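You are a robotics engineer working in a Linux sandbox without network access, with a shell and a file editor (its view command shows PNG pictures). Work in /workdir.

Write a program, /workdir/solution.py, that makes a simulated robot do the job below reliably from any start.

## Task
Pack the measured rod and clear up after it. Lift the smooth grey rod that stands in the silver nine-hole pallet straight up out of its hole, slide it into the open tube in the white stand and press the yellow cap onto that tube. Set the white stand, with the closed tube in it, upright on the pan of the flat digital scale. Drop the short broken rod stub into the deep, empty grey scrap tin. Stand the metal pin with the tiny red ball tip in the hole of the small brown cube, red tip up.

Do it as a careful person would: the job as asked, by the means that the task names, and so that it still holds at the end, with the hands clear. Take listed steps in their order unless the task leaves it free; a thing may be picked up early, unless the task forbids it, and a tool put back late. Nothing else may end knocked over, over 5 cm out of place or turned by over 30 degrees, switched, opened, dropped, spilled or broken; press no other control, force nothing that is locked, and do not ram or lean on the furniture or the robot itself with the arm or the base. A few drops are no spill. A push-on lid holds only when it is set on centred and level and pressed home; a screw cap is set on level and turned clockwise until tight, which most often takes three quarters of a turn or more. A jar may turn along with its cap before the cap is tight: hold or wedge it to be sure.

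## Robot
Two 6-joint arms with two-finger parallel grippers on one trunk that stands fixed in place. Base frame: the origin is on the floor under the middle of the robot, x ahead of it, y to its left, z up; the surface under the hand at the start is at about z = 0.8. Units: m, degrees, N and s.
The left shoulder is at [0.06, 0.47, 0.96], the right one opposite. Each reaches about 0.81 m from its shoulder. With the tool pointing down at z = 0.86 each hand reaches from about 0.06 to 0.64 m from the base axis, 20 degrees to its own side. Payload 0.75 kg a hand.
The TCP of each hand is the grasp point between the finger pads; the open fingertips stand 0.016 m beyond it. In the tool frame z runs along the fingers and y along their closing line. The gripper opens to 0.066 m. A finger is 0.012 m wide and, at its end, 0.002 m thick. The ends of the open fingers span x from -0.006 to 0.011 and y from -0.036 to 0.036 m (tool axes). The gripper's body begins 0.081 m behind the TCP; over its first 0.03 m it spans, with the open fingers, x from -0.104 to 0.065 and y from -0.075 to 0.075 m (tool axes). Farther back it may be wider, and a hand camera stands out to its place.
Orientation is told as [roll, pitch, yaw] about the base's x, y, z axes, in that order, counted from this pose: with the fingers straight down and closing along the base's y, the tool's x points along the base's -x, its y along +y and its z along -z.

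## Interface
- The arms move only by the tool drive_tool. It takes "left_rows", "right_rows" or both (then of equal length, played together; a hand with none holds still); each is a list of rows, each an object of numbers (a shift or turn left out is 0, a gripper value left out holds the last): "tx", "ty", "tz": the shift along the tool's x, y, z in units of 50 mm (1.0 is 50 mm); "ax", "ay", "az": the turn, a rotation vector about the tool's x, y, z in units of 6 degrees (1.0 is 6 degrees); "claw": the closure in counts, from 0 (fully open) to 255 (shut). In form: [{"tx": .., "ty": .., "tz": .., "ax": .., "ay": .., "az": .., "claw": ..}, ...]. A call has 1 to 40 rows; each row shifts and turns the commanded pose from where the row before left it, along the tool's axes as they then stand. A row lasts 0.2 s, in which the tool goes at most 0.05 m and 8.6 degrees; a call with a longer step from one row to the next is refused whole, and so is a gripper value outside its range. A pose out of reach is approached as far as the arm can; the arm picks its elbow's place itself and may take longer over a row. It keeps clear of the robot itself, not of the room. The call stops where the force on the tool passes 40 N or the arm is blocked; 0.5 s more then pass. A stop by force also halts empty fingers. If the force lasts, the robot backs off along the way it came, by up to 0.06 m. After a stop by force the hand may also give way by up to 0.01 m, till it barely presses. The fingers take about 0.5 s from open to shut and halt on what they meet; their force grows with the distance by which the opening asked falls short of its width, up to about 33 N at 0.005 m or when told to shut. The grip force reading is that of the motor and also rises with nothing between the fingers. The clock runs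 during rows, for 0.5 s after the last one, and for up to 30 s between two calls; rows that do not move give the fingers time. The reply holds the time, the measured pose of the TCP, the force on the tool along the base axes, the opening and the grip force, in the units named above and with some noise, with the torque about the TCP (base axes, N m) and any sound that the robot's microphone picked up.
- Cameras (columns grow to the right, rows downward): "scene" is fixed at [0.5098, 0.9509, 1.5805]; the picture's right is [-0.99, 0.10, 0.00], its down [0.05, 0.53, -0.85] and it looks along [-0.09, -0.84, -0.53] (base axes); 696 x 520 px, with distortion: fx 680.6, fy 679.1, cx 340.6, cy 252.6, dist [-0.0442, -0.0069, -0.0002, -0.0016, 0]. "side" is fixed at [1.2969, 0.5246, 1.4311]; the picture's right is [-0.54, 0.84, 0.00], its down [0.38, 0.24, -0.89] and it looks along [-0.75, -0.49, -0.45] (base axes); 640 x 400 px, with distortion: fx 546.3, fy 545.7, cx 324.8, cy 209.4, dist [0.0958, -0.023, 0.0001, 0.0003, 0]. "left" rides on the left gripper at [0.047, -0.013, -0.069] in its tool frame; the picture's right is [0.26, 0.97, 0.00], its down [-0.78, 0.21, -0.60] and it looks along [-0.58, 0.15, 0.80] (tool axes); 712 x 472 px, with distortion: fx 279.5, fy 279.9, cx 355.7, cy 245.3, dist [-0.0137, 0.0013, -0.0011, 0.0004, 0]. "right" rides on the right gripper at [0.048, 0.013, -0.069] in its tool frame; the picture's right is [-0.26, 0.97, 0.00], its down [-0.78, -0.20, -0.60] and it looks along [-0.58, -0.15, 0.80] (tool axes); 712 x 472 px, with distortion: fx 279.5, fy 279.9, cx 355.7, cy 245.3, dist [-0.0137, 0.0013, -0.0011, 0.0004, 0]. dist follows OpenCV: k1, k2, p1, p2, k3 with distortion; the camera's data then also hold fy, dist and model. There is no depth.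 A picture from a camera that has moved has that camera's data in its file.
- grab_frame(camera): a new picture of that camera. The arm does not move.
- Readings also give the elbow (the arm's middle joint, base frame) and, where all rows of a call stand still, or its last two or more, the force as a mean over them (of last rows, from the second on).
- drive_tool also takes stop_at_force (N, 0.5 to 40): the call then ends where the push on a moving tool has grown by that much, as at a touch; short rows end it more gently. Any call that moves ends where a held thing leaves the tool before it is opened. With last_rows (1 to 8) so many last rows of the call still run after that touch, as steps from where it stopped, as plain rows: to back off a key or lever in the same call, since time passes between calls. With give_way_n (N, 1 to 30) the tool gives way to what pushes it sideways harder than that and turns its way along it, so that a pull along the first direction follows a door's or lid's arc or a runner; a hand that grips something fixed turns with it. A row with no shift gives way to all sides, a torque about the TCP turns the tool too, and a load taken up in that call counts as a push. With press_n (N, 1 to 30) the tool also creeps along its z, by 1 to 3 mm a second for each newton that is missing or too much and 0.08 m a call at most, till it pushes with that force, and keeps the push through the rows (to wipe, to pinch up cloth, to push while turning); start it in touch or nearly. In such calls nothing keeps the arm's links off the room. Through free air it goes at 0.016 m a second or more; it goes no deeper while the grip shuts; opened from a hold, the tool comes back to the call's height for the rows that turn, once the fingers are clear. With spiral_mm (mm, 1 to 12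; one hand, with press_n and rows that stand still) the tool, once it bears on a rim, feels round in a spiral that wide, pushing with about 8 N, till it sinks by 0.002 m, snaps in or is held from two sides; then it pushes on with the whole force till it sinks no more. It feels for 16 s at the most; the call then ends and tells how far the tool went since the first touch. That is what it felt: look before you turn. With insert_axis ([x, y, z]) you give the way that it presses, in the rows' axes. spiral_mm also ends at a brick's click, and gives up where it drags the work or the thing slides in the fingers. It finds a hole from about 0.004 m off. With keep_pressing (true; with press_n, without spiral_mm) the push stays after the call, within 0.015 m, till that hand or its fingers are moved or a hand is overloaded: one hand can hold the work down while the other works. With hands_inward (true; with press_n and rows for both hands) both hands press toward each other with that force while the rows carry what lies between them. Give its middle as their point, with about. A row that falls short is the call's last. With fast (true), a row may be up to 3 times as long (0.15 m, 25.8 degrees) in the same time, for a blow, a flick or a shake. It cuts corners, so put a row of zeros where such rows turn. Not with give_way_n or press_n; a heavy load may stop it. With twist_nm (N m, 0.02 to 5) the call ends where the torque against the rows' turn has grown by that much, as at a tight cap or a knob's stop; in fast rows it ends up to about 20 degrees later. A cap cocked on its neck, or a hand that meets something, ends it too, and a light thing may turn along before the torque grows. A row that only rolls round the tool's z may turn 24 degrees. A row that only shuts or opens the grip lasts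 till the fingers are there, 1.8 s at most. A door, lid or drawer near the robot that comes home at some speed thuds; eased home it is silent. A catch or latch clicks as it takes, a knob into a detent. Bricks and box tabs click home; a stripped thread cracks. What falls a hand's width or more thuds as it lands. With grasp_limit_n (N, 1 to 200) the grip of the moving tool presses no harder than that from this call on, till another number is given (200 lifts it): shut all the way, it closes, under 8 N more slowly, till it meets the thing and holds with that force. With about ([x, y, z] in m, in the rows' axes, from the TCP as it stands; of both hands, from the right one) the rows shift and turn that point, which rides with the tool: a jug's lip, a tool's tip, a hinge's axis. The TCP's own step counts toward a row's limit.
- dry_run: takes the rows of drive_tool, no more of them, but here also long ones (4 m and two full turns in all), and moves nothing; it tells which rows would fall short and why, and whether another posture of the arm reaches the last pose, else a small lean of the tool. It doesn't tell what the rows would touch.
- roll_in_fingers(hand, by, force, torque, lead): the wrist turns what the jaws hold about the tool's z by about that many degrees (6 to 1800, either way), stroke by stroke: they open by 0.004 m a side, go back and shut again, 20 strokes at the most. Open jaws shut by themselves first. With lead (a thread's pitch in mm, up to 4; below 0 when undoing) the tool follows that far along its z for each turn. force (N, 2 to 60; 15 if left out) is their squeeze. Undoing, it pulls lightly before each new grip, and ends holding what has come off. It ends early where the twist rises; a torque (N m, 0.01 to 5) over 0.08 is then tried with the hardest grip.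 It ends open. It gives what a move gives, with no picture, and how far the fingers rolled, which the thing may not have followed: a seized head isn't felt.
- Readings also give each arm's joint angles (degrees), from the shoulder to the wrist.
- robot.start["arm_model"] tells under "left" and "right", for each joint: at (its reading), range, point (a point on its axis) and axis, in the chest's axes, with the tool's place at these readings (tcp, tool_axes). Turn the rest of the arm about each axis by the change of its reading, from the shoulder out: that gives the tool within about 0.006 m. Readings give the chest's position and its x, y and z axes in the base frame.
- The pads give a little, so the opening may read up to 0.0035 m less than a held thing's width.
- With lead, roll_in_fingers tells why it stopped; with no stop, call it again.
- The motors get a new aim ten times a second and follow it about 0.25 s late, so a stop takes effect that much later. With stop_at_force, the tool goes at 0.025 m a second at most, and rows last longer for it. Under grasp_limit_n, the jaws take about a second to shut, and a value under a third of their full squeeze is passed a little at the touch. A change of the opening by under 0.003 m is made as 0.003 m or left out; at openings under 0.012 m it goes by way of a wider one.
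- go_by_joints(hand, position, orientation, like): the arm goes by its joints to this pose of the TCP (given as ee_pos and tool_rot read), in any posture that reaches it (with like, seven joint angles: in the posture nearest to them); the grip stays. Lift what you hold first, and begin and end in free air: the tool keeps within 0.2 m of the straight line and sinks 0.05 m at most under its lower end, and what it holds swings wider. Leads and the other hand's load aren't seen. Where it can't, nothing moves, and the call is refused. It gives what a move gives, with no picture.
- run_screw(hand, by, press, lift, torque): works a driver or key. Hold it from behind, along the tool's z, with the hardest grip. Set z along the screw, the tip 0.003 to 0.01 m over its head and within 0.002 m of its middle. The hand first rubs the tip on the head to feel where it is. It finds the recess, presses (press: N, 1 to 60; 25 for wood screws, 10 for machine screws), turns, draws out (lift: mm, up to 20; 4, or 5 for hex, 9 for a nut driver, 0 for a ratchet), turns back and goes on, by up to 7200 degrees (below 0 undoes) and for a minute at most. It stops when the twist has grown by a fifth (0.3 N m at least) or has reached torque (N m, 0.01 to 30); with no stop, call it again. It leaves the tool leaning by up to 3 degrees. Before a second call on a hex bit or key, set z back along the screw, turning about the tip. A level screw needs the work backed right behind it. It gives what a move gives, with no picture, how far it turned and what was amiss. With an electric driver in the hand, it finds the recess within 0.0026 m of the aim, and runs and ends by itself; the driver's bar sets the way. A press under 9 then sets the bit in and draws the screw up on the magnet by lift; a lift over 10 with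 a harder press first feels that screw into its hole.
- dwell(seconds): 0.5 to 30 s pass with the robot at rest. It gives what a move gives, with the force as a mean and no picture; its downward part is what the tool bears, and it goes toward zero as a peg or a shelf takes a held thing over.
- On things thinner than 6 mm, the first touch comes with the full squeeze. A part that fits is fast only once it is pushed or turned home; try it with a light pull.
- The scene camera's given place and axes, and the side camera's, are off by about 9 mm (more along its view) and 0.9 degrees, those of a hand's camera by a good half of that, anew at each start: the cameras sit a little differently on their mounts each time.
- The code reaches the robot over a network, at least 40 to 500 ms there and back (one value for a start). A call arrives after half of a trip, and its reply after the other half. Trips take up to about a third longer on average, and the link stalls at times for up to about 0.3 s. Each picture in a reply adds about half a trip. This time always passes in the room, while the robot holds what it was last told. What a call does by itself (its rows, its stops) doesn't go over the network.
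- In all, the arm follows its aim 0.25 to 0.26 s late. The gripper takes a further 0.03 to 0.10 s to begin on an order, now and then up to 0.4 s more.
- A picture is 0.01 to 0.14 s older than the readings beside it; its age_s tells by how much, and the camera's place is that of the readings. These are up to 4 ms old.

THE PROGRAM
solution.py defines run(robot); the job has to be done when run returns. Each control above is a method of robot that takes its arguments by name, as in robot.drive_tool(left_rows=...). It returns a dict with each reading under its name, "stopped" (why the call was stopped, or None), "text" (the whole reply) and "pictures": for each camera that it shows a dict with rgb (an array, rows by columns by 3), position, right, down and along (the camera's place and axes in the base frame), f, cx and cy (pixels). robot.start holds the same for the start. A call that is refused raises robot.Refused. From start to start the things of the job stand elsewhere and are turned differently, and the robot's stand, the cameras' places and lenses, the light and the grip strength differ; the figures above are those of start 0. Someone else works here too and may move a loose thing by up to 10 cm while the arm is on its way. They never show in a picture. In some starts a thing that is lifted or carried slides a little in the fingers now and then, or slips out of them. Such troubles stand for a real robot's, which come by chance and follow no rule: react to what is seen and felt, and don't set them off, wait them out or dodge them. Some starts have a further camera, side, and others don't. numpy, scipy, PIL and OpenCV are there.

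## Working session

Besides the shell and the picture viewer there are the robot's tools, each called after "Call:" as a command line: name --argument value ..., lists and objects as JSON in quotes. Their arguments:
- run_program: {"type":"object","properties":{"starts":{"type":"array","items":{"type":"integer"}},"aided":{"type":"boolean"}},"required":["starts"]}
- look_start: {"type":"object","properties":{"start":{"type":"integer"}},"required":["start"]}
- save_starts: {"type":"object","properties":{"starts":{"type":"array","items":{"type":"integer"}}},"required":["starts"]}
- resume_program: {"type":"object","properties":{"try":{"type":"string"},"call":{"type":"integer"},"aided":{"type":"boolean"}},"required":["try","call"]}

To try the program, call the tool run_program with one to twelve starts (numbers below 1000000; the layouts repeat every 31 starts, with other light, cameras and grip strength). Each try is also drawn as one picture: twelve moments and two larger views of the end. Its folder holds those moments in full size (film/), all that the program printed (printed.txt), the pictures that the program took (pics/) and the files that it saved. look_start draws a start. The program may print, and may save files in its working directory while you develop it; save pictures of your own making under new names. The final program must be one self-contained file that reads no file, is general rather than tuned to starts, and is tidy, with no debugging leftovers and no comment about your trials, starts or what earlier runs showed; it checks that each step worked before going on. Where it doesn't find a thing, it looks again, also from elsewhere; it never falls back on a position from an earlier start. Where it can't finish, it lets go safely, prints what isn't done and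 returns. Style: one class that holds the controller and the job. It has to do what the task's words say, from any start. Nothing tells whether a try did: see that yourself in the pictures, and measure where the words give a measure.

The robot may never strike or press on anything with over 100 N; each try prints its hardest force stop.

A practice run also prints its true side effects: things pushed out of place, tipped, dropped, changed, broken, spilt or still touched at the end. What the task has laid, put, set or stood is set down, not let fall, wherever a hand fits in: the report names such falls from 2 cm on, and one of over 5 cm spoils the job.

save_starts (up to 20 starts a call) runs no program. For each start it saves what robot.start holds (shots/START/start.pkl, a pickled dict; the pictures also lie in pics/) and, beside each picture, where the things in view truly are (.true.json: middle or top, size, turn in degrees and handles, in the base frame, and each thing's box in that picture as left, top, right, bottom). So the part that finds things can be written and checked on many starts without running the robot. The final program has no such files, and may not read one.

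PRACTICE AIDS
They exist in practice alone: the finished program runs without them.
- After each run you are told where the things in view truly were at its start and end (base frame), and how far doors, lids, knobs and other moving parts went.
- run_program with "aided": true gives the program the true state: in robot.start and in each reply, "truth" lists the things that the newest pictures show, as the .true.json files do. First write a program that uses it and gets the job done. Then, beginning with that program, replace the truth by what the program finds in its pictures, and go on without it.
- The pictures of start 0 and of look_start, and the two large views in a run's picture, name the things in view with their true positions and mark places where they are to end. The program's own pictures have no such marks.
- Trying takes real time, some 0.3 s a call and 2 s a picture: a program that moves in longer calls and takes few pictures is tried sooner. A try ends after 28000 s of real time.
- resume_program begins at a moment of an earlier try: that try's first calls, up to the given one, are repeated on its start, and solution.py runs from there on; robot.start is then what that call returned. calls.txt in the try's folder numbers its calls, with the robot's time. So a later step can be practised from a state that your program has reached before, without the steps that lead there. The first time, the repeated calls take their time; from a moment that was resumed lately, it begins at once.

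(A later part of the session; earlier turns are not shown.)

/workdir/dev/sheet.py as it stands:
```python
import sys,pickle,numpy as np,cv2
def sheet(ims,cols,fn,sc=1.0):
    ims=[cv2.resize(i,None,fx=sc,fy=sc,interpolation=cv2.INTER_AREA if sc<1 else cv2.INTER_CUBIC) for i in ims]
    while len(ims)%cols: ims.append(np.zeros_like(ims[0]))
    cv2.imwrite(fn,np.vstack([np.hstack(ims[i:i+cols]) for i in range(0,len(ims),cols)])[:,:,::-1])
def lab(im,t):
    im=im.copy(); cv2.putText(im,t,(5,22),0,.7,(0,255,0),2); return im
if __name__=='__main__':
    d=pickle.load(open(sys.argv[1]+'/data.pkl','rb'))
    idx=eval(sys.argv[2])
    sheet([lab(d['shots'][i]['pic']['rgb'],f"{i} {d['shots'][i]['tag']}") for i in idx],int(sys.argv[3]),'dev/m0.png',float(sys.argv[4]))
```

```bash
cd /workdir; cat src/60_job.py src/90_run.py; cat dev/wrap.py
```

```text
    # ------------------------------------------------------------ handling

    def round_grips(self, name, height, liked):
        """Grips (poses of the hand in a round thing's axes) with their costs; liked is the best lean in degrees.

        A thing that lies is taken with the very tips of the fingers.
        """
        if abs(self.pose(name)[2, 2]) > 0.5:
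            return [(((lean - liked) / 15) ** 2, shift(z=height) @ pointing(heading * DEG, lean * DEG) @ shift(*-PAD))
                    for heading in range(0, 360, 15) for lean in range(5, 55, 5)]
        up = self.pose(name)[2, :3]
        under = shift(z=height) @ turn(z=np.arctan2(-up[1], -up[0])) @ shift(x=SHAPES[name].width / 2 - 1)
        return [(((lean - liked) / 15) ** 2 + 4 * side, under @ pointing(0, lean * DEG) @ turn(z=side * np.pi) @ shift(*-toe))
                for lean in range(35, 95, 5) for side, toe in enumerate(TOES)]

    def round_goals(self, target, height):
        """The poses of a hand in which it holds a round thing upright, with its foot at a height over a target."""
        return lambda grip: [(0, shift(*self.top(target)[:2], height) @ turn(z=yaw * DEG) @ grip) for yaw in range(0, 360, 15)]

    def best_goal(self, hand, name, goals):
        """The cost and the pose of the best among goals for a hand that carries a thing."""
        obstacles = self.skin(self.others(name))
        ranked = [(cost + clumsiness(self.joints_for(hand, goal)), goal) for cost, goal in goals]
        best = np.inf, None
        for cost, goal in sorted(ranked, key=first):
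            if cost >= best[0]:
                break
            best = min(best, (cost + self.crowding(goal, OPENINGS[name], obstacles), goal), key=first)
        return best

    def plan(self, name, grips, goals):
        """Choose the hand and the grip that best take a thing to one of the poses that goals gives for a grip."""
        start, obstacles = self.pose(name), self.skin(self.others(name))
        picks = [(cost + clumsiness(self.joints_for(hand, start @ grip)), hand, grip) for hand in HANDS for cost, grip in grips]
        best = np.inf, None, None
        for cost, hand, grip in sorted(picks, key=first):
            if cost >= best[0]:
                break
            cost += self.crowding(shift(z=6 * (tilt(start) > 1)) @ start @ grip, OPENINGS[name], obstacles)
            if cost < best[0]:
                best = min(best, (cost + self.best_goal(hand, name, goals(grip))[0], hand, grip), key=first)
        require(best[1], f"no hand can take the {name} to its place")
        return best[1:]

    def pick(self, name, grips, goals, lift):
        """Take a thing and lift it straight up. Gives the hand that holds it."""
        hand, grip = self.plan(name, grips, goals)

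        def above(height):
            return shift(z=height) @ self.pose(name) @ grip

        clear = max(30, self.skin([name])[:, 2].max() + 30 - above(0)[2, 3])
        self.go(hand, above(clear), OPENINGS[name])
        require(self.expect(self.look(hand, name), name), f"the {name} was not where it had been")
        self.steer(hand, above(clear - 12), within=3)
        self.slide(hand, above(7), -UP, 14, within=3)
        self.look(hand, name)
        if tilt(self.pose(name)) > 1:
            reached = self.slide(hand, above(-4), -UP, 2, give=3) < 7
            self.relax(hand)
        else:
            reached = self.slide(hand, above(0), -UP, 4) < 3
        require(reached, f"the fingers did not get down to the {name}")
        self.drive(hand, [], 0)
        if not -4 < self.gap(hand) - SHAPES[name].width < 2:
            self.drive(hand, [], OPENINGS[name])
            raise RuntimeError(f"the fingers missed the {name}")
        self.centre_in_hand(hand, name)
        self.look(hand)
        require(self.rise(hand, lift), f"the {name} did not come up")
        return hand

    def centre_in_hand(self, hand, name):
        """The shut fingers have drawn a thing's axis into the plane between them."""
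        self.attach(name, hand)
        self.loosen(name, np.array([0.5, 3, 0.5, 3 * DEG, 0.7 * DEG, 3 * DEG]), self.pose(hand))
        view = self.nodes[name].pose
        points = np.array([[0, 0, 0], UP * SHAPES[name].top] + [[50, 0, 0]] * (SHAPES[name].period > 0))
        slopes = np.c_[np.tile(view[1, :3], (len(points), 1)), np.cross(points, view[1, :3])] / 0.3
        self.correct(hand, name, Record(view=view, weight=slopes.T @ slopes, pull=slopes.T @ carry(view, points)[:, 1] / -0.3))

    def foot(self, name):
        """Where a held thing's foot is in the hand."""
        return self.nodes[name].pose[:3, 3]

    def bring(self, hand, name, target, goals, hover):
        """Carry a thing until its foot is at the height hover over its target, with both of them seen.

        Gives a function for the hand's pose by the foot's height, its offset and a turn about it.
        """
        for _ in range(3):
            goal = self.best_goal(hand, name, goals(self.pose(hand, name)))[1]
            require(goal is not None, f"the {target} is out of reach")
            seat = shift(*-self.top(target)) @ goal @ self.pose(name, hand)

            def aim(height, offset=np.zeros(3), tip=np.zeros(3)):
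                foot = (self.top(target) + seat[:3, 3]) * [1, 1, 0] + height * UP + offset
                return shift(*foot) @ turn(*tip) @ frame(seat[:3, :3]) @ self.pose(hand, name)

            self.go(hand, aim(hover))
            picture = self.look(hand, target, name)
            require(name != "stand" or target in picture.seen, f"the {target} was not where it had been")
            if self.expect(picture, target):
                return aim
        raise RuntimeError(f"the {target} can't be seen from above it")

    def enter(self, hand, name, target, aim, way, tip, start, end):
        """Feel the held thing past the rim of its target; gives whether it went in.

        It is tipped toward way, set lightly on the rim at start mm along way, drawn on to end and righted.
        """
        rim = self.top(target)[2]

        def at(along, over, share):
            return aim(rim + over, along * way, np.cross(UP, way) * share * tip * DEG)

        def height():
            return self.pose(name)[2, 3] - rim

        self.slide(hand, at(start, 20, 1), -UP, 12, self.foot(name), within=3)
        self.slide(hand, at(start, 7, 1), -UP, 5, self.foot(name), give=6, within=1.5)
        self.look(hand, target, name)
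        self.slide(hand, at(start, -3, 1), -UP, 1.5, self.foot(name), give=3)
        if tip and height() < 3:
            self.glide(hand, at(end, height() - 1, 1), stride=1)
            self.glide(hand, at(end, height() - 1, 0.5), stride=1)
            self.glide(hand, at(end - 1, height() - 1, 0), stride=1)
        self.slide(hand, shift(z=-5.5 - height()) @ self.pose(hand), -UP, 2, give=5)
        self.look(hand, target, name)
        if height() < -3.5:
            return True
        self.relax(hand)
        self.rise(hand, 12 - height())
        return False

    def release(self, hand, name, parent, retreat):
        """Let go of a thing that now rests on parent, draw the hand away and take a picture."""
        self.relax(hand)
        self.attach(name, parent)
        self.drive(hand, [], OPENINGS[name])
        self.glide(hand, shift(z=retreat) @ self.pose(hand) @ shift(z=-retreat / 2))

    def put_down(self, hand):
        """Stand what a hand holds on a free part of the bench."""
        for name in self.riders(hand)[:1]:
            obstacles = self.skin(self.others(name))[:, :2]
            radius = length(SHAPES[name].skin[:, :2]).max() + 25
            places = [(x, y) for x in range(300, 660, 15) for y in range(-450, 100, 15) if length(obstacles - (x, y)).min() > radius]
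            places.sort(key=lambda place: length(self.pose(name)[:2, 3] - place))
            goals = [(index / 4, shift(*place) @ turn(z=yaw * DEG) @ self.pose(hand, name))
                     for index, place in enumerate(places[:200:5]) for yaw in range(0, 360, 30)]
            goal = self.best_goal(hand, name, goals)[1]
            require(goal is not None, f"there is no room to put the {name} down")
            self.go(hand, shift(z=30) @ goal)
            self.slide(hand, shift(z=-20) @ goal, -UP, 4, give=5)
            self.release(hand, name, None, 40)
            self.nodes[name].known = name in self.look(hand, name).seen

    # ------------------------------------------------------------ the steps

    def pack_rod(self):
        self.need("rod", "stand", "tube")
        goals = self.round_goals("tube", 28)
        hand = self.pick("rod", self.round_grips("rod", 84, 30), goals, 26)
        aim = self.bring(hand, "rod", "tube", goals, TUBE_TOP + 32)
        way = unit(np.cross(self.pose(hand)[:3, 1], UP))
        require(any(self.enter(hand, "rod", "tube", aim, way, 0, offset, offset) for offset in (0, 0, 2, -2, 4, -4)),
                "the rod did not go into the tube")
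        toe = carry(self.pose(hand), TOES)[:, 2].min()
        low = max(TUBE_FLOOR, self.pose("rod")[2, 3] - toe + TUBE_TOP + 3)
        self.slide(hand, aim(low), -UP, 10, self.foot("rod"), give=12, within=1.5)
        require(self.pose("rod")[2, 3] < STAND_TOP + 15, "the rod stuck in the tube")
        self.release(hand, "rod", "tube", 30)
        self.put("rod", "tube", shift(z=TUBE_FLOOR), spread(1, 0.5, 1, 1))
        self.expect(self.look(hand, "rod"), "rod")

    def cap_tube(self):
        self.need("cap", "rod")
        goals = self.round_goals("tube", TUBE_TOP)
        hand = self.pick("cap", self.round_grips("cap", 18, 25), goals, 5)
        aim = self.bring(hand, "cap", "tube", goals, TUBE_TOP + 45)
        way = self.pose("stand")[:3, 0]
        way = way * np.sign(way @ (self.top("tube") - self.links[hand][0]))
        require(any(self.enter(hand, "cap", "tube", aim, way, -12, -2, 8) for _ in range(5)), "the cap did not go onto the tube")
        self.slide(hand, aim(CAP_HOME - 12, (self.top("stand") - self.top("tube")) * [1, 1, 0]), -UP, 4, self.foot("cap"), give=30)
        self.release(hand, "cap", "tube", 30)
        self.put("cap", "tube", shift(z=CAP_HOME + 2), spread(0.5, 4, 1, 1))
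        self.expect(self.look(hand, "cap"), "cap")

    def weigh_stand(self):
        def goals(grip):
            pan = self.pose("scale") @ PAN
            return [((x * x + y * y) / 20 ** 2 + 2 * np.sin(2 * yaw * DEG) ** 2, pan @ shift(x, y) @ turn(z=yaw * DEG) @ grip)
                    for x in (-20, -10, 0) for y in (-20, -10, 0, 10, 20) for yaw in range(0, 360, 15)]

        self.need("cap", "scale")
        if not self.confirm("scale"):
            self.search("scale")
        grips = [(((lean - 35) / 20) ** 2 + ((back - 12) / 10) ** 2,
                  turn(z=end) @ shift(-back, 0, 26) @ pointing(0, lean * DEG) @ shift(*-PAD))
                 for end in (0, np.pi) for lean in (35, 45, 50, 55) for back in (15, 22, 30)]
        hand = self.pick("stand", grips, goals, 8)
        aim = self.bring(hand, "stand", "scale", goals, SCALE_TOP + 32)
        self.steer(hand, aim(SCALE_TOP + 14), self.foot("stand"), 3)
        self.slide(hand, aim(SCALE_TOP - 8), -UP, 4, self.foot("stand"), give=8)
        require(self.pose("stand")[2, 3] < SCALE_TOP + 8, "the stand did not get down to the pan")
        self.release(hand, "stand", "scale", 65)
        self.loosen("stand", spread(1.5, 3, 2, 1))
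        self.expect(self.look(hand, "cap"), "cap")

    def scrap_stub(self):
        def goals(_):
            return [((height - 55) / 5, self.pose("tin") @ shift(z=height) @ pointing(heading * DEG, lean * DEG) @ shift(-2))
                    for height in (55, 65, 75) for heading in range(0, 360, 30) for lean in (0, 15, 30)]

        self.need("stub", "tin")
        hand = self.pick("stub", self.round_grips("stub", 18, 15), goals, 5)
        aim = self.bring(hand, "stub", "tin", goals, TIN_TOP + 30)
        low = (self.best_goal(hand, "stub", goals(None))[1] @ self.pose("stub", hand))[2, 3]
        self.steer(hand, aim(TIN_TOP + 10), self.foot("stub"), 3)
        require(self.slide(hand, aim(low), -UP, 12, within=3) < 12, "the stub did not get down into the tin")
        self.attach("stub", None)
        self.nodes["stub"].known = False
        self.drive(hand, [], 22)
        self.glide(hand, shift(z=50) @ self.pose(hand))
        pictures = []
        for distance in (170, 200):
            pictures += self.look_at(self.top("tin"), distance, pictures, ["tin"])
        if not self.find(pictures, "stub"):
            self.search("stub")

    def stand_pin(self):
        self.need("pin", "cube")
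        goals = self.round_goals("cube", CUBE_FLOOR + 2)
        hand = self.pick("pin", self.round_grips("pin", 47, 45), goals, 8)
        aim = self.bring(hand, "pin", "cube", goals, CUBE_TOP + 30)
        way = unit((self.top("cube") - self.links[hand][0]) * [1, 1, 0])
        require(any(self.enter(hand, "pin", "cube", aim, way, 14, -2, 3) for _ in range(6)), "the pin did not go into the cube")
        self.slide(hand, aim(CUBE_FLOOR + 1), -UP, 5, self.foot("pin"), within=1.5)
        require(self.pose("pin")[2, 3] < CUBE_TOP - 15, "the pin stuck in the cube")
        self.release(hand, "pin", "cube", 45)
        self.put("pin", "cube", shift(z=CUBE_FLOOR), spread(0.5, 1, 1, 1))
        self.expect(self.look(hand, "pin"), "pin")

    def done(self, name):
        """Whether a thing has been seen in its final place."""
        if name not in self.known():
            return False
        node = self.nodes[name]
        if name == "stub":
            return self.support(self.top(name)) == TIN_FLOOR
        if name == "stand":
            place = invert(PAN) @ self.pose(name, "scale")
            return length(place[:2, 3]) < 36 and abs(place[2, 3]) < 4 and tilt(place) < 4 * DEG
        parent, highest = {"rod": ("tube", TUBE_FLOOR + 5), "cap": ("tube", CAP_HOME + 2), "pin": ("cube", CUBE_FLOOR + 5)}[name]
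        return node.parent == parent and node.pose[2, 3] < highest

    def attempt(self, step, finished):
        """Carry out a step until it is finished, beginning anew after each setback."""
        for _ in range(ATTEMPTS):
            if finished():
                return True
            try:
                for hand in HANDS:
                    self.put_down(hand)
                step()
            except (RuntimeError, self.robot.Refused) as setback:
                print("Setback:", setback)
        return finished()

    def work(self):
        self.attempt(self.survey, lambda: "pallet" in self.known())
        for name, step in (("rod", self.pack_rod), ("cap", self.cap_tube), ("stand", self.weigh_stand)):
            if not self.attempt(step, lambda: self.done(name)):
                break
        self.attempt(self.scrap_stub, lambda: self.done("stub"))
        self.attempt(self.stand_pin, lambda: self.done("pin"))
        for hand in HANDS:
            self.put_down(hand)
            self.park(hand)
        print("Not done:", [name for name in OPENINGS if not self.done(name)])


def run(robot):
    Packer(robot).work()
"dev wrapper: logs calls and saves snapshots"
import sys,time,pickle,os,traceback,shutil
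sys.path[:0]=['/workdir','/workdir/dev']
from ov import *
np.set_printoptions(precision=1,suppress=True,linewidth=220)
F=lambda v:'['+' '.join('%.1f'%x for x in v)+']'
U6=np.array([1,1,1,DEG,DEG,DEG])
class Dev(Packer):
    def __init__(s,robot):
        s.f=open('log.txt','w'); s.n=0; s.np=0; s.depth=0; s.calls=[]; os.makedirs('s',exist_ok=True); shutil.copy('/workdir/job.py','job_used.py')
        class Proxy:
            start=robot.start; Refused=robot.Refused
            def __getattr__(p,k):
                def f(**a):
                    r=getattr(robot,k)(**a); s.n+=1
                    if k=='grab_frame': s.shot=r
                    else:
                        s.calls.append((s.n,k,a,r))
                        if r.get('stopped'): s.say('STOPPED',r['stopped'],loud=True)
                        for key in r:
                            if not key.startswith(('left','right','chest','stop')) and key not in('t','stopped','text','pictures','truth'): s.say('NOTE',key,r[key],loud=True)
                    return r
                return f
        super().__init__(Proxy())
        pickle.dump({k:v for k,v in robot.start.items()},open('start.pkl','wb'))
    def say(s,*a,loud=False):
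        print('%3d'%s.n+' '*s.depth,*a,file=s.f,flush=True)
    def drive(s,hand,aims,gap=None,**o):
        ok=super().drive(hand,aims,gap,**o); P=s.pose(hand); x=''
        if getattr(s,'goal',None) and s.goal[0]==hand: x='miss '+F(Packer.miss(s,*s.goal)@turn(z=s.joints(hand)[0])[:3,:3])+' rot '+F(to_step(invert(P)@s.goal[1])[3:]/DEG)
        s.say('.',hand[0],len(aims),F(P[:3,3]),'lag',F((s.command[hand]-read_pose(s.reply,hand))[:3,3]),'gap %.1f'%s.gap(hand),'Fz %.0f'%s.reply[hand+'_force'][2],x,o or '')
        return ok
    def photograph(s,hand):
        p=super().photograph(hand); s.np+=1; p.no=s.np; s.pic=p; shot=s.shot['pictures'][hand]
        s.rec=dict(shot={**shot,'rgb':cv2.imencode('.png',shot['rgb'])[1]},hand=hand,reply=s.reply,before=s.snapshot(),truth=s.shot.get('truth'),call=s.n,command=dict(s.command))
        s.dump(); return p
    def dump(s):
        s.rec['after']=s.snapshot(); s.rec['matches']={n:f.match for n,f in getattr(s.pic,'fits',{}).items()}
        pickle.dump(s.rec,open('s/%03d.pkl'%s.np,'wb'))
    def look(s,hand,*a,**k):
        p=super().look(hand,*a,**k); s.dump()
        s.say('PIC',p.no,hand[0],' '.join('%s %.2f%s'%(n,f.match,'!%.0f'%f.surprise if f.surprise>12 else '') for n,f in p.fits.items()),' '.join('| %s in hand %s ax %s'%(n,F(s.nodes[n].pose[:3,3]),F([np.arctan2(-s.nodes[n].pose[0,2],-s.nodes[n].pose[2,2])/DEG,s.nodes[n].pose[1,2]/DEG])) for n in s.riders(hand)[:1]))
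        return p
    def state(s):
        s.say('STATE',' '.join('%s%s'%(n,F(centre(s,n))) for n in s.known()))
def traced(name):
    def f(s,*a,**k):
        s.say('>',name,*[x for x in a if isinstance(x,(str,int,float))]); s.depth+=1; old=getattr(s,'goal',None); t=time.process_time()
        if name in('steer','slide'): i=2 if name=='steer' else 4; s.goal=(a[0],a[1],a[i] if len(a)>i else k.get('point',PAD))
        try: r=getattr(Packer,name)(s,*a,**k)
        except RuntimeError as e:
            if s.depth==1: s.say('SETBACK',e)
            raise
        finally: s.depth-=1; s.goal=old
        if isinstance(r,(bool,np.bool_,float,str)) or r is None and name not in('calibrate','park'): s.say('<',name,'%.1f'%r if isinstance(r,float) else r,'cpu %.1f'%(time.process_time()-t) if time.process_time()-t>1.5 else '')
        if name in('pick','enter') or name=='release' and a[1]=='stand': s.say('JOINTS',name,a[name!='pick'],np.round(s.joints(r if name=='pick' else a[0])/DEG).astype(int))
        if s.depth==0: s.state()
        return r
    return f
QUIET='lineage others top unsettle track overlaps relief done need attempt put_down expect aim_at foot rise marks_in_sight best_goal round_grips round_goals attach centre_in_hand drive follow line glide nudge miss joints gap joints_for add_node chain relative pose known riders put loosen assume correct snapshot restore blockers observe photograph look bench_map support guesses options skin crowding viewpoints novelty travel park work go look_at'.split()
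for name,v in list(vars(Packer).items()):
    if callable(v) and name[0]!='_' and name not in QUIET and name not in vars(Dev) and not isinstance(v,staticmethod): setattr(Dev,name,traced(name))
def main(robot,body=lambda P:P.work()):
    P=Dev(robot)
    try: body(P)
    except Exception: traceback.print_exc(file=P.f); print(traceback.format_exc()[-150:])
    finally:
        P.say('END t',P.reply['t'],'cpu %.0f'%time.process_time()); pickle.dump(dict(calls=P.calls,final=P.snapshot()),open('calls.pkl','wb'))
```

```bash
cd /workdir; grep -h TRIAL runs/017_start*/log.txt | awk '{$1="";print}' | sort | head -150; grep -c . runs/017_start*/log.txt; cat dev/lg dev/show.py dev/tr.py dev/ed.py dev/ov.py
```

```text
 TRIAL cap x -12 -1 6 ok False depth 12 at [603.0 -91.0]
 TRIAL cap x -12 -1 6 ok False depth 12 at [607.0 -89.0]
 TRIAL cap x -12 -1 6 ok False depth 13 at [521.0 -313.0]
 TRIAL cap x -12 -1 6 ok False depth 13 at [554.0 -102.0]
 TRIAL cap x -12 -1 6 ok False depth 13 at [555.0 -110.0]
 TRIAL cap x -12 -1 6 ok False depth 8 at [507.0 -131.0]
 TRIAL cap x -12 -1 6 ok True depth -5 at [538.0 -199.0]
 TRIAL cap x -12 -1 6 ok True depth -6 at [506.0 -132.0]
 TRIAL cap x -12 -1 6 ok True depth -6 at [507.0 -312.0]
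 TRIAL cap x -12 -1 6 ok True depth -6 at [539.0 -198.0]
 TRIAL cap x -12 -1 6 ok True depth -6 at [557.0 -110.0]
 TRIAL cap x -12 -1 6 ok True depth -6 at [559.0 -101.0]
 TRIAL cap x -12 -2 8 ok False depth 11 at [533.0 -199.0]
 TRIAL cap x -12 -2 8 ok False depth 12 at [502.0 -133.0]
 TRIAL cap x -12 -2 8 ok False depth 12 at [603.0 -90.0]
 TRIAL cap x -12 -2 8 ok False depth 17 at [602.0 -91.0]
 TRIAL cap x -12 -2 8 ok True depth -5 at [504.0 -311.0]
 TRIAL cap x -12 -2 8 ok True depth -5 at [507.0 -132.0]
 TRIAL cap x -12 -2 8 ok True depth -5 at [539.0 -198.0]
 TRIAL cap x -12 -2 8 ok True depth -5 at [554.0 -102.0]
 TRIAL cap x -12 -2 8 ok True depth -5 at [556.0 -101.0]
 TRIAL cap x -12 -2 8 ok True depth -5 at [559.0 -109.0]
 TRIAL cap x -12 -2 8 ok True depth -6 at [553.0 -95.0]
 TRIAL cap x -12 -2 8 ok True depth -7 at [523.0 -312.0]
 TRIAL cap x -14 -0.5 -0.5 ok False depth 10 at [603.0 -90.0]
 TRIAL cap x -14 -0.5 -0.5 ok False depth 11 at [611.0 -89.0]
 TRIAL cap x -14 -0.5 -0.5 ok False depth 12 at [556.0 -102.0]
 TRIAL cap x -14 -0.5 -0.5 ok False depth 12 at [556.0 -109.0]
 TRIAL cap x -14 -0.5 -0.5 ok False depth 13 at [557.0 -110.0]
 TRIAL cap x -14 -0.5 -0.5 ok False depth 6 at [508.0 -138.0]
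 TRIAL cap x -14 -0.5 -0.5 ok True depth -6 at [503.0 -132.0]
 TRIAL cap x -14 -0.5 -0.5 ok True depth -6 at [535.0 -199.0]
 TRIAL cap x -14 -0.5 -0.5 ok True depth -6 at [538.0 -198.0]
 TRIAL cap x -14 -0.5 -0.5 ok True depth -6 at [557.0 -100.0]
 TRIAL cap x -14 -0.5 -0.5 ok True depth -7 at [512.0 -312.0]
 TRIAL cap x -14 -0.5 -0.5 ok True depth -7 at [526.0 -310.0]
 TRIAL cap x -16 -2 8 ok False depth 11 at [504.0 -134.0]
 TRIAL cap x -16 -2 8 ok False depth 12 at [607.0 -89.0]
 TRIAL cap x -16 -2 8 ok False depth 13 at [604.0 -90.0]
 TRIAL cap x -16 -2 8 ok True depth -5 at [540.0 -198.0]
 TRIAL cap x -16 -2 8 ok True depth -5 at [556.0 -102.0]
 TRIAL cap x -16 -2 8 ok True depth -6 at [506.0 -133.0]
 TRIAL cap x -16 -2 8 ok True depth -6 at [507.0 -312.0]
 TRIAL cap x -16 -2 8 ok True depth -6 at [538.0 -200.0]
 TRIAL cap x -16 -2 8 ok True depth -6 at [555.0 -102.0]
 TRIAL cap x -16 -2 8 ok True depth -6 at [555.0 -109.0]
 TRIAL cap x -16 -2 8 ok True depth -7 at [518.0 -312.0]
 TRIAL cap x -16 -2 8 ok True depth -7 at [556.0 -109.0]
 TRIAL cap x -8 -2 8 ok False depth 12 at [603.0 -90.0]
 TRIAL cap x -8 -2 8 ok False depth 13 at [610.0 -89.0]
 TRIAL cap x -8 -2 8 ok False depth 14 at [557.0 -101.0]
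 TRIAL cap x -8 -2 8 ok False depth 15 at [557.0 -110.0]
 TRIAL cap x -8 -2 8 ok False depth 8 at [506.0 -133.0]
 TRIAL cap x -8 -2 8 ok True depth -5 at [539.0 -199.0]
 TRIAL cap x -8 -2 8 ok True depth -5 at [541.0 -197.0]
 TRIAL cap x -8 -2 8 ok True depth -5 at [558.0 -102.0]
 TRIAL cap x -8 -2 8 ok True depth -5 at [559.0 -110.0]
 TRIAL cap x -8 -2 8 ok True depth -6 at [507.0 -132.0]
 TRIAL cap x -8 -2 8 ok True depth -7 at [509.0 -311.0]
 TRIAL cap x -8 -2 8 ok True depth -7 at [525.0 -312.0]
 TRIAL pin h 14 -2 3 ok False depth 12 at [375.0 -151.0]
 TRIAL pin h 14 -2 3 ok False depth 15 at [323.0 -181.0]
 TRIAL pin h 14 -2 3 ok True depth -14 at [325.0 -176.0]
 TRIAL pin h 14 -2 3 ok True depth -6 at [324.0 -361.0]
 TRIAL pin h 14 -2 3 ok True depth -7 at [337.0 -342.0]
 TRIAL pin h 14 -2 3 ok True depth -7 at [357.0 -246.0]
 TRIAL pin h 14 -2 3 ok True depth -8 at [352.0 -250.0]
 TRIAL pin h 14 -2 3 ok True depth -9 at [383.0 -145.0]
 TRIAL pin o 14 -2 3 ok False depth 12 at [375.0 -151.0]
 TRIAL pin o 14 -2 3 ok True depth -10 at [379.0 -146.0]
 TRIAL pin o 14 -2 3 ok True depth -5 at [323.0 -360.0]
 TRIAL pin o 14 -2 3 ok True depth -6 at [322.0 -182.0]
 TRIAL pin o 14 -2 3 ok True depth -6 at [327.0 -176.0]
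 TRIAL pin o 14 -2 3 ok True depth -6 at [333.0 -355.0]
 TRIAL pin o 14 -2 3 ok True depth -6 at [356.0 -244.0]
 TRIAL pin o 14 -2 3 ok True depth -7 at [353.0 -249.0]
 TRIAL pin o 19 -2 3 ok True depth -4 at [327.0 -172.0]
 TRIAL pin o 19 -2 3 ok True depth -5 at [354.0 -246.0]
 TRIAL pin o 19 -2 3 ok True depth -6 at [324.0 -177.0]
 TRIAL pin o 19 -2 3 ok True depth -6 at [340.0 -336.0]
 TRIAL pin o 19 -2 3 ok True depth -7 at [328.0 -358.0]
 TRIAL pin o 19 -2 3 ok True depth -7 at [359.0 -243.0]
 TRIAL pin o 19 -2 3 ok True depth -8 at [384.0 -140.0]
 TRIAL pin o 19 -2 3 ok True depth -9 at [376.0 -150.0]
 TRIAL pin s 0 0 0 ok False depth 12 at [384.0 -140.0]
 TRIAL pin s 0 0 0 ok False depth 14 at [323.0 -181.0]
 TRIAL pin s 0 0 0 ok False depth 15 at [326.0 -177.0]
 TRIAL pin s 0 0 0 ok True depth -6 at [352.0 -249.0]
 TRIAL pin s 0 0 0 ok True depth -6 at [357.0 -245.0]
 TRIAL pin s 0 0 0 ok True depth -8 at [340.0 -337.0]
 TRIAL pin s 0 0 0 ok True depth 0 at [326.0 -360.0]
 TRIAL pin s 0 0 0 ok True depth 0 at [376.0 -151.0]
 TRIAL rod s 0 0 0 ok False depth 12 at [500.0 -134.0]
 TRIAL rod s 0 0 0 ok False depth 13 at [551.0 -94.0]
 TRIAL rod s 0 0 0 ok False depth 14 at [500.0 -134.0]
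 TRIAL rod s 0 0 0 ok False depth 14 at [600.0 -90.0]
 TRIAL rod s 0 0 0 ok True depth -5 at [530.0 -200.0]
 TRIAL rod s 0 0 0 ok True depth -5 at [549.0 -101.0]
 TRIAL rod s 0 0 0 ok True depth -5 at [550.0 -94.0]
 TRIAL rod s 0 0 0 ok True depth -6 at [500.0 -311.0]
 TRIAL rod s 0 0 0 ok True depth -6 at [530.0 -200.0]
 TRIAL rod s 0 0 0 ok True depth -6 at [550.0 -101.0]
 TRIAL rod s 0 0 0 ok True depth -7 at [499.0 -311.0]
 TRIAL rod s 0 0 0 ok True depth -9 at [599.0 -92.0]
runs/017_start0/log.txt:1364
runs/017_start11/log.txt:1464
runs/017_start22/log.txt:1419
runs/017_start27/log.txt:1787
runs/017_start4/log.txt:1468
runs/017_start7/log.txt:1033
#!/bin/bash
# lg 10_22 from to [grep -v pattern]
d=$(printf "/workdir/runs/%03d_start%s" ${1%_*} ${1#*_})
awk -v a=$2 -v b=$3 '$1>=a && $1<=b' $d/log.txt | grep -v "STATE\|< rise\|< steer\|None${4:+\\|$4}" | sed 's/^ *//; s/  */ /g' | cut -c1-${W:-200}
"show.py run 'pic list' cols scale [crop x0,y0,x1,y1] [raw]"
from ov import *
import pickle,glob
from sheet import sheet,lab
def rundir(r):
    a,b=r.split('_'); return '/workdir/runs/%03d_start%s'%(int(a),b)
def load(run,i,when='after'):
    run=rundir(run); d=pickle.load(open(run+'/s/%03d.pkl'%i,'rb')); d['shot']['rgb']=cv2.imdecode(d['shot']['rgb'],-1)
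    r=Record(start=pickle.load(open(run+'/start.pkl','rb')),grab_frame=lambda camera:{'pictures':{camera:d['shot']}})
    P=Packer(r); P.reply=d['reply']; P.restore(d[when]); P.command=d['command']; pic=P.photograph(d['hand']); pic.matches=d['matches']; pic.rgb=d['shot']['rgb']; pic.d=d
    return P,pic
if __name__=='__main__':
    import os; os.system('rm -f /workdir/dev/m0.png')
    ims=[]; z=float(sys.argv[3]); crop=eval(sys.argv[4]) if len(sys.argv)>4 else None
    for spec in sys.argv[1].split():
        run,idx=spec.split(':'); idx=eval(idx)
        for i in ([idx] if isinstance(idx,int) else idx):
            P,pic=load(run,i); im=overlay(P,pic,pic.rgb,z,[] if len(sys.argv)>5 else None)
            if crop: im=im[int(crop[1]*z):int(crop[3]*z),int(crop[0]*z):int(crop[2]*z)]
            ims.append(lab(im,'%s:%d'%(run,i)))
    sheet(ims,int(sys.argv[2]),'/workdir/dev/m0.png')
"truth over time: tr.py run from to names"
from show import *
d=rundir(sys.argv[1]); a,b=int(sys.argv[2]),int(sys.argv[3]); last=None
for n,k,x,r in pickle.load(open(d+'/calls.pkl','rb'))['calls']:
    if a<=n<=b:
        t={x['name']:x for x in r.get('truth') or []}
        s=' | '.join('%s %s t%s'%(m,np.round(1000*np.array(t[NAMES[m]]['centre'])-BENCH_TOP).astype(int),t[NAMES[m]].get('tilt')) for m in sys.argv[4:] if NAMES[m] in t)
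        if s!=last: print(n,s,'F',np.round(r['right_force']).astype(int),'gap %.1f'%(1000*r['right_finger_gap']))
        last=s
def sub(f,a,b):
    import glob
    f=glob.glob('/workdir/src/%s*'%f)[0] if isinstance(f,int) else f
    s=open(f).read(); assert s.count(a)==1,(f,a,s.count(a)); open(f,'w').write(s.replace(a,b))
def method(name,text,after=None):
    "replace (or add after another) a def in src"
    import glob,re
    for f in sorted(glob.glob('/workdir/src/*.py')):
        s=open(f).read(); m=re.search(r'^( *)def %s\(.*?\n(?=\n+(?:\1|)[^ \n]|\n*\Z)'%(after or name),s,re.S|re.M)
        if m:
            text=text.strip('\n')+'\n' if text else ''
            gap='\n' if m.group(1) else '\n\n'
            new=s[:m.end()]+gap+text+s[m.end():] if after else s[:m.start()]+text+s[m.end()+(0 if text else len(gap)):]
            open(f,'w').write(new); return
    raise KeyError(after or name)
import sys; sys.path[:0]=['/workdir','/workdir/dev']
import job; from job import *
def overlay(P,pic,rgb,z=1,names=None):
    im=cv2.resize(rgb,None,fx=z,fy=z,interpolation=cv2.INTER_CUBIC if z>1 else cv2.INTER_AREA) if z!=1 else rgb.copy()
    for n in (P.known() if names is None else names):
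        v=P.pose(n,pic.hand+' camera'); m=outline(SHAPES[n],v,4/pic.focal[0]); X=carry(v,m[:,:3])
        if not len(X): continue
        k=in_sight(pic,X,P.blockers(pic,n,invert(P.pose(pic.hand+' camera')))); q=getattr(pic,'matches',{}).get(n)
        col=(0,128,255) if q is None else (0,255,0) if q>=MATCH else (255,0,0)
        for u in (project(pic,X[k])+.5)*z-.5: cv2.circle(im,tuple(np.round(u).astype(int)),0 if z<2 else 1,col,-1)
    return im
NAMES=dict(pallet='aluminium rod pallet',stand='tube stand',tube='packing tube',cube='master pin stand',cap='tube cap',scale='flat digital scale',rod='carbide rod blank',stub='broken rod stub',tin='carbide scrap tin',pin='ruby tipped master pin')
MID=dict(pallet=33,stand=20,tube=50,cube=20,cap=14,scale=9,rod=50,stub=15,tin=38,pin=44)
def true_centres(tr):
    t={a['name']:a for a in tr or []}
    return {n:1000*np.array(t[k]['centre'])-BENCH_TOP-[5*(n=='pallet'),0,0] for n,k in NAMES.items() if k in t}
def centre(P,n): return carry(P.pose(n),[0,0,MID[n]])
```

```bash
cd /workdir/dev; grep -n "JOINTS\|SETBACK\|TRIAL\|STOPPED" ../runs/017_start7/log.txt | cut -c1-150 | head -60
```

```text
98: 53  JOINTS pick rod [ 21  22  89  26  35 -42]
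126: 69  JOINTS enter rod [ 33  39  56  10  47 -17]
127: 69  TRIAL rod s 0 0 0 ok True depth -9 at [599.0 -92.0]
175: 98  JOINTS enter rod [ 33  36  60  11  43 -19]
176: 98  TRIAL rod s 0 0 0 ok False depth 14 at [600.0 -90.0]
209:116  JOINTS enter rod [ 33  36  61  12  42 -18]
244:136  JOINTS enter rod [ 33  36  60  12  41 -18]
276:153  JOINTS enter rod [ 33  37  58  11  43 -17]
309:171  JOINTS enter rod [ 33  35  61  11  42 -17]
342:189  JOINTS enter rod [ 33  37  58  10  42 -15]
375:207  JOINTS enter rod [ 33  35  62  10  42 -16]
376:207  SETBACK the rod did not go into the tube
424:234  JOINTS pick rod [ 41  34  79 -41  45  67]
451:249  JOINTS enter rod [ 33  39  58  10  45 -17]
494:271  JOINTS pick cap [ 54  42  79 -41  48  82]
538:299  JOINTS enter cap [35 45 52 -1 48  3]
539:299  TRIAL cap x -12 -2 8 ok False depth 17 at [602.0 -91.0]
564:309  JOINTS enter cap [ 38  38  73 -25  23  21]
565:309  TRIAL cap x -16 -2 8 ok False depth 13 at [604.0 -90.0]
602:331  JOINTS enter cap [35 46 52  0 48  0]
603:331  TRIAL cap x -12 -1 6 ok False depth 12 at [603.0 -91.0]
636:349  JOINTS enter cap [36 39 70 -9 26  7]
637:349  TRIAL cap x -8 -2 8 ok False depth 12 at [603.0 -90.0]
668:365  JOINTS enter cap [ 38  37  76 -31  17  27]
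669:365  TRIAL cap x -14 -0.5 -0.5 ok False depth 10 at [603.0 -90.0]
703:384  JOINTS enter cap [ 37  37  75 -24  18  20]
704:384  TRIAL cap x -12 -2 8 ok False depth 12 at [603.0 -90.0]
738:403  JOINTS enter cap [35 43 59  0 38  1]
739:403  TRIAL cap x -16 -2 8 ok False depth 12 at [607.0 -89.0]
774:423  JOINTS enter cap [ 37  38  74 -22  19  18]
775:423  TRIAL cap x -12 -1 6 ok False depth 12 at [607.0 -89.0]
814:447  JOINTS enter cap [35 43 58 -1 38  0]
815:447  TRIAL cap x -8 -2 8 ok False depth 13 at [610.0 -89.0]
852:469  JOINTS enter cap [ 37  38  74 -27  17  21]
853:469  TRIAL cap x -14 -0.5 -0.5 ok False depth 11 at [611.0 -89.0]
892:493  JOINTS enter cap [34 44 56  0 40  0]
917:503  JOINTS enter cap [ 37  39  72 -19  21  14]
943:514  JOINTS enter cap [ 37  38  73 -21  20  16]
980:536  JOINTS enter cap [34 46 53  0 41 -1]
1015:556  JOINTS enter cap [ 37  38  77 -30  11  24]
1016:556  SETBACK the cap did not go onto the tube
```

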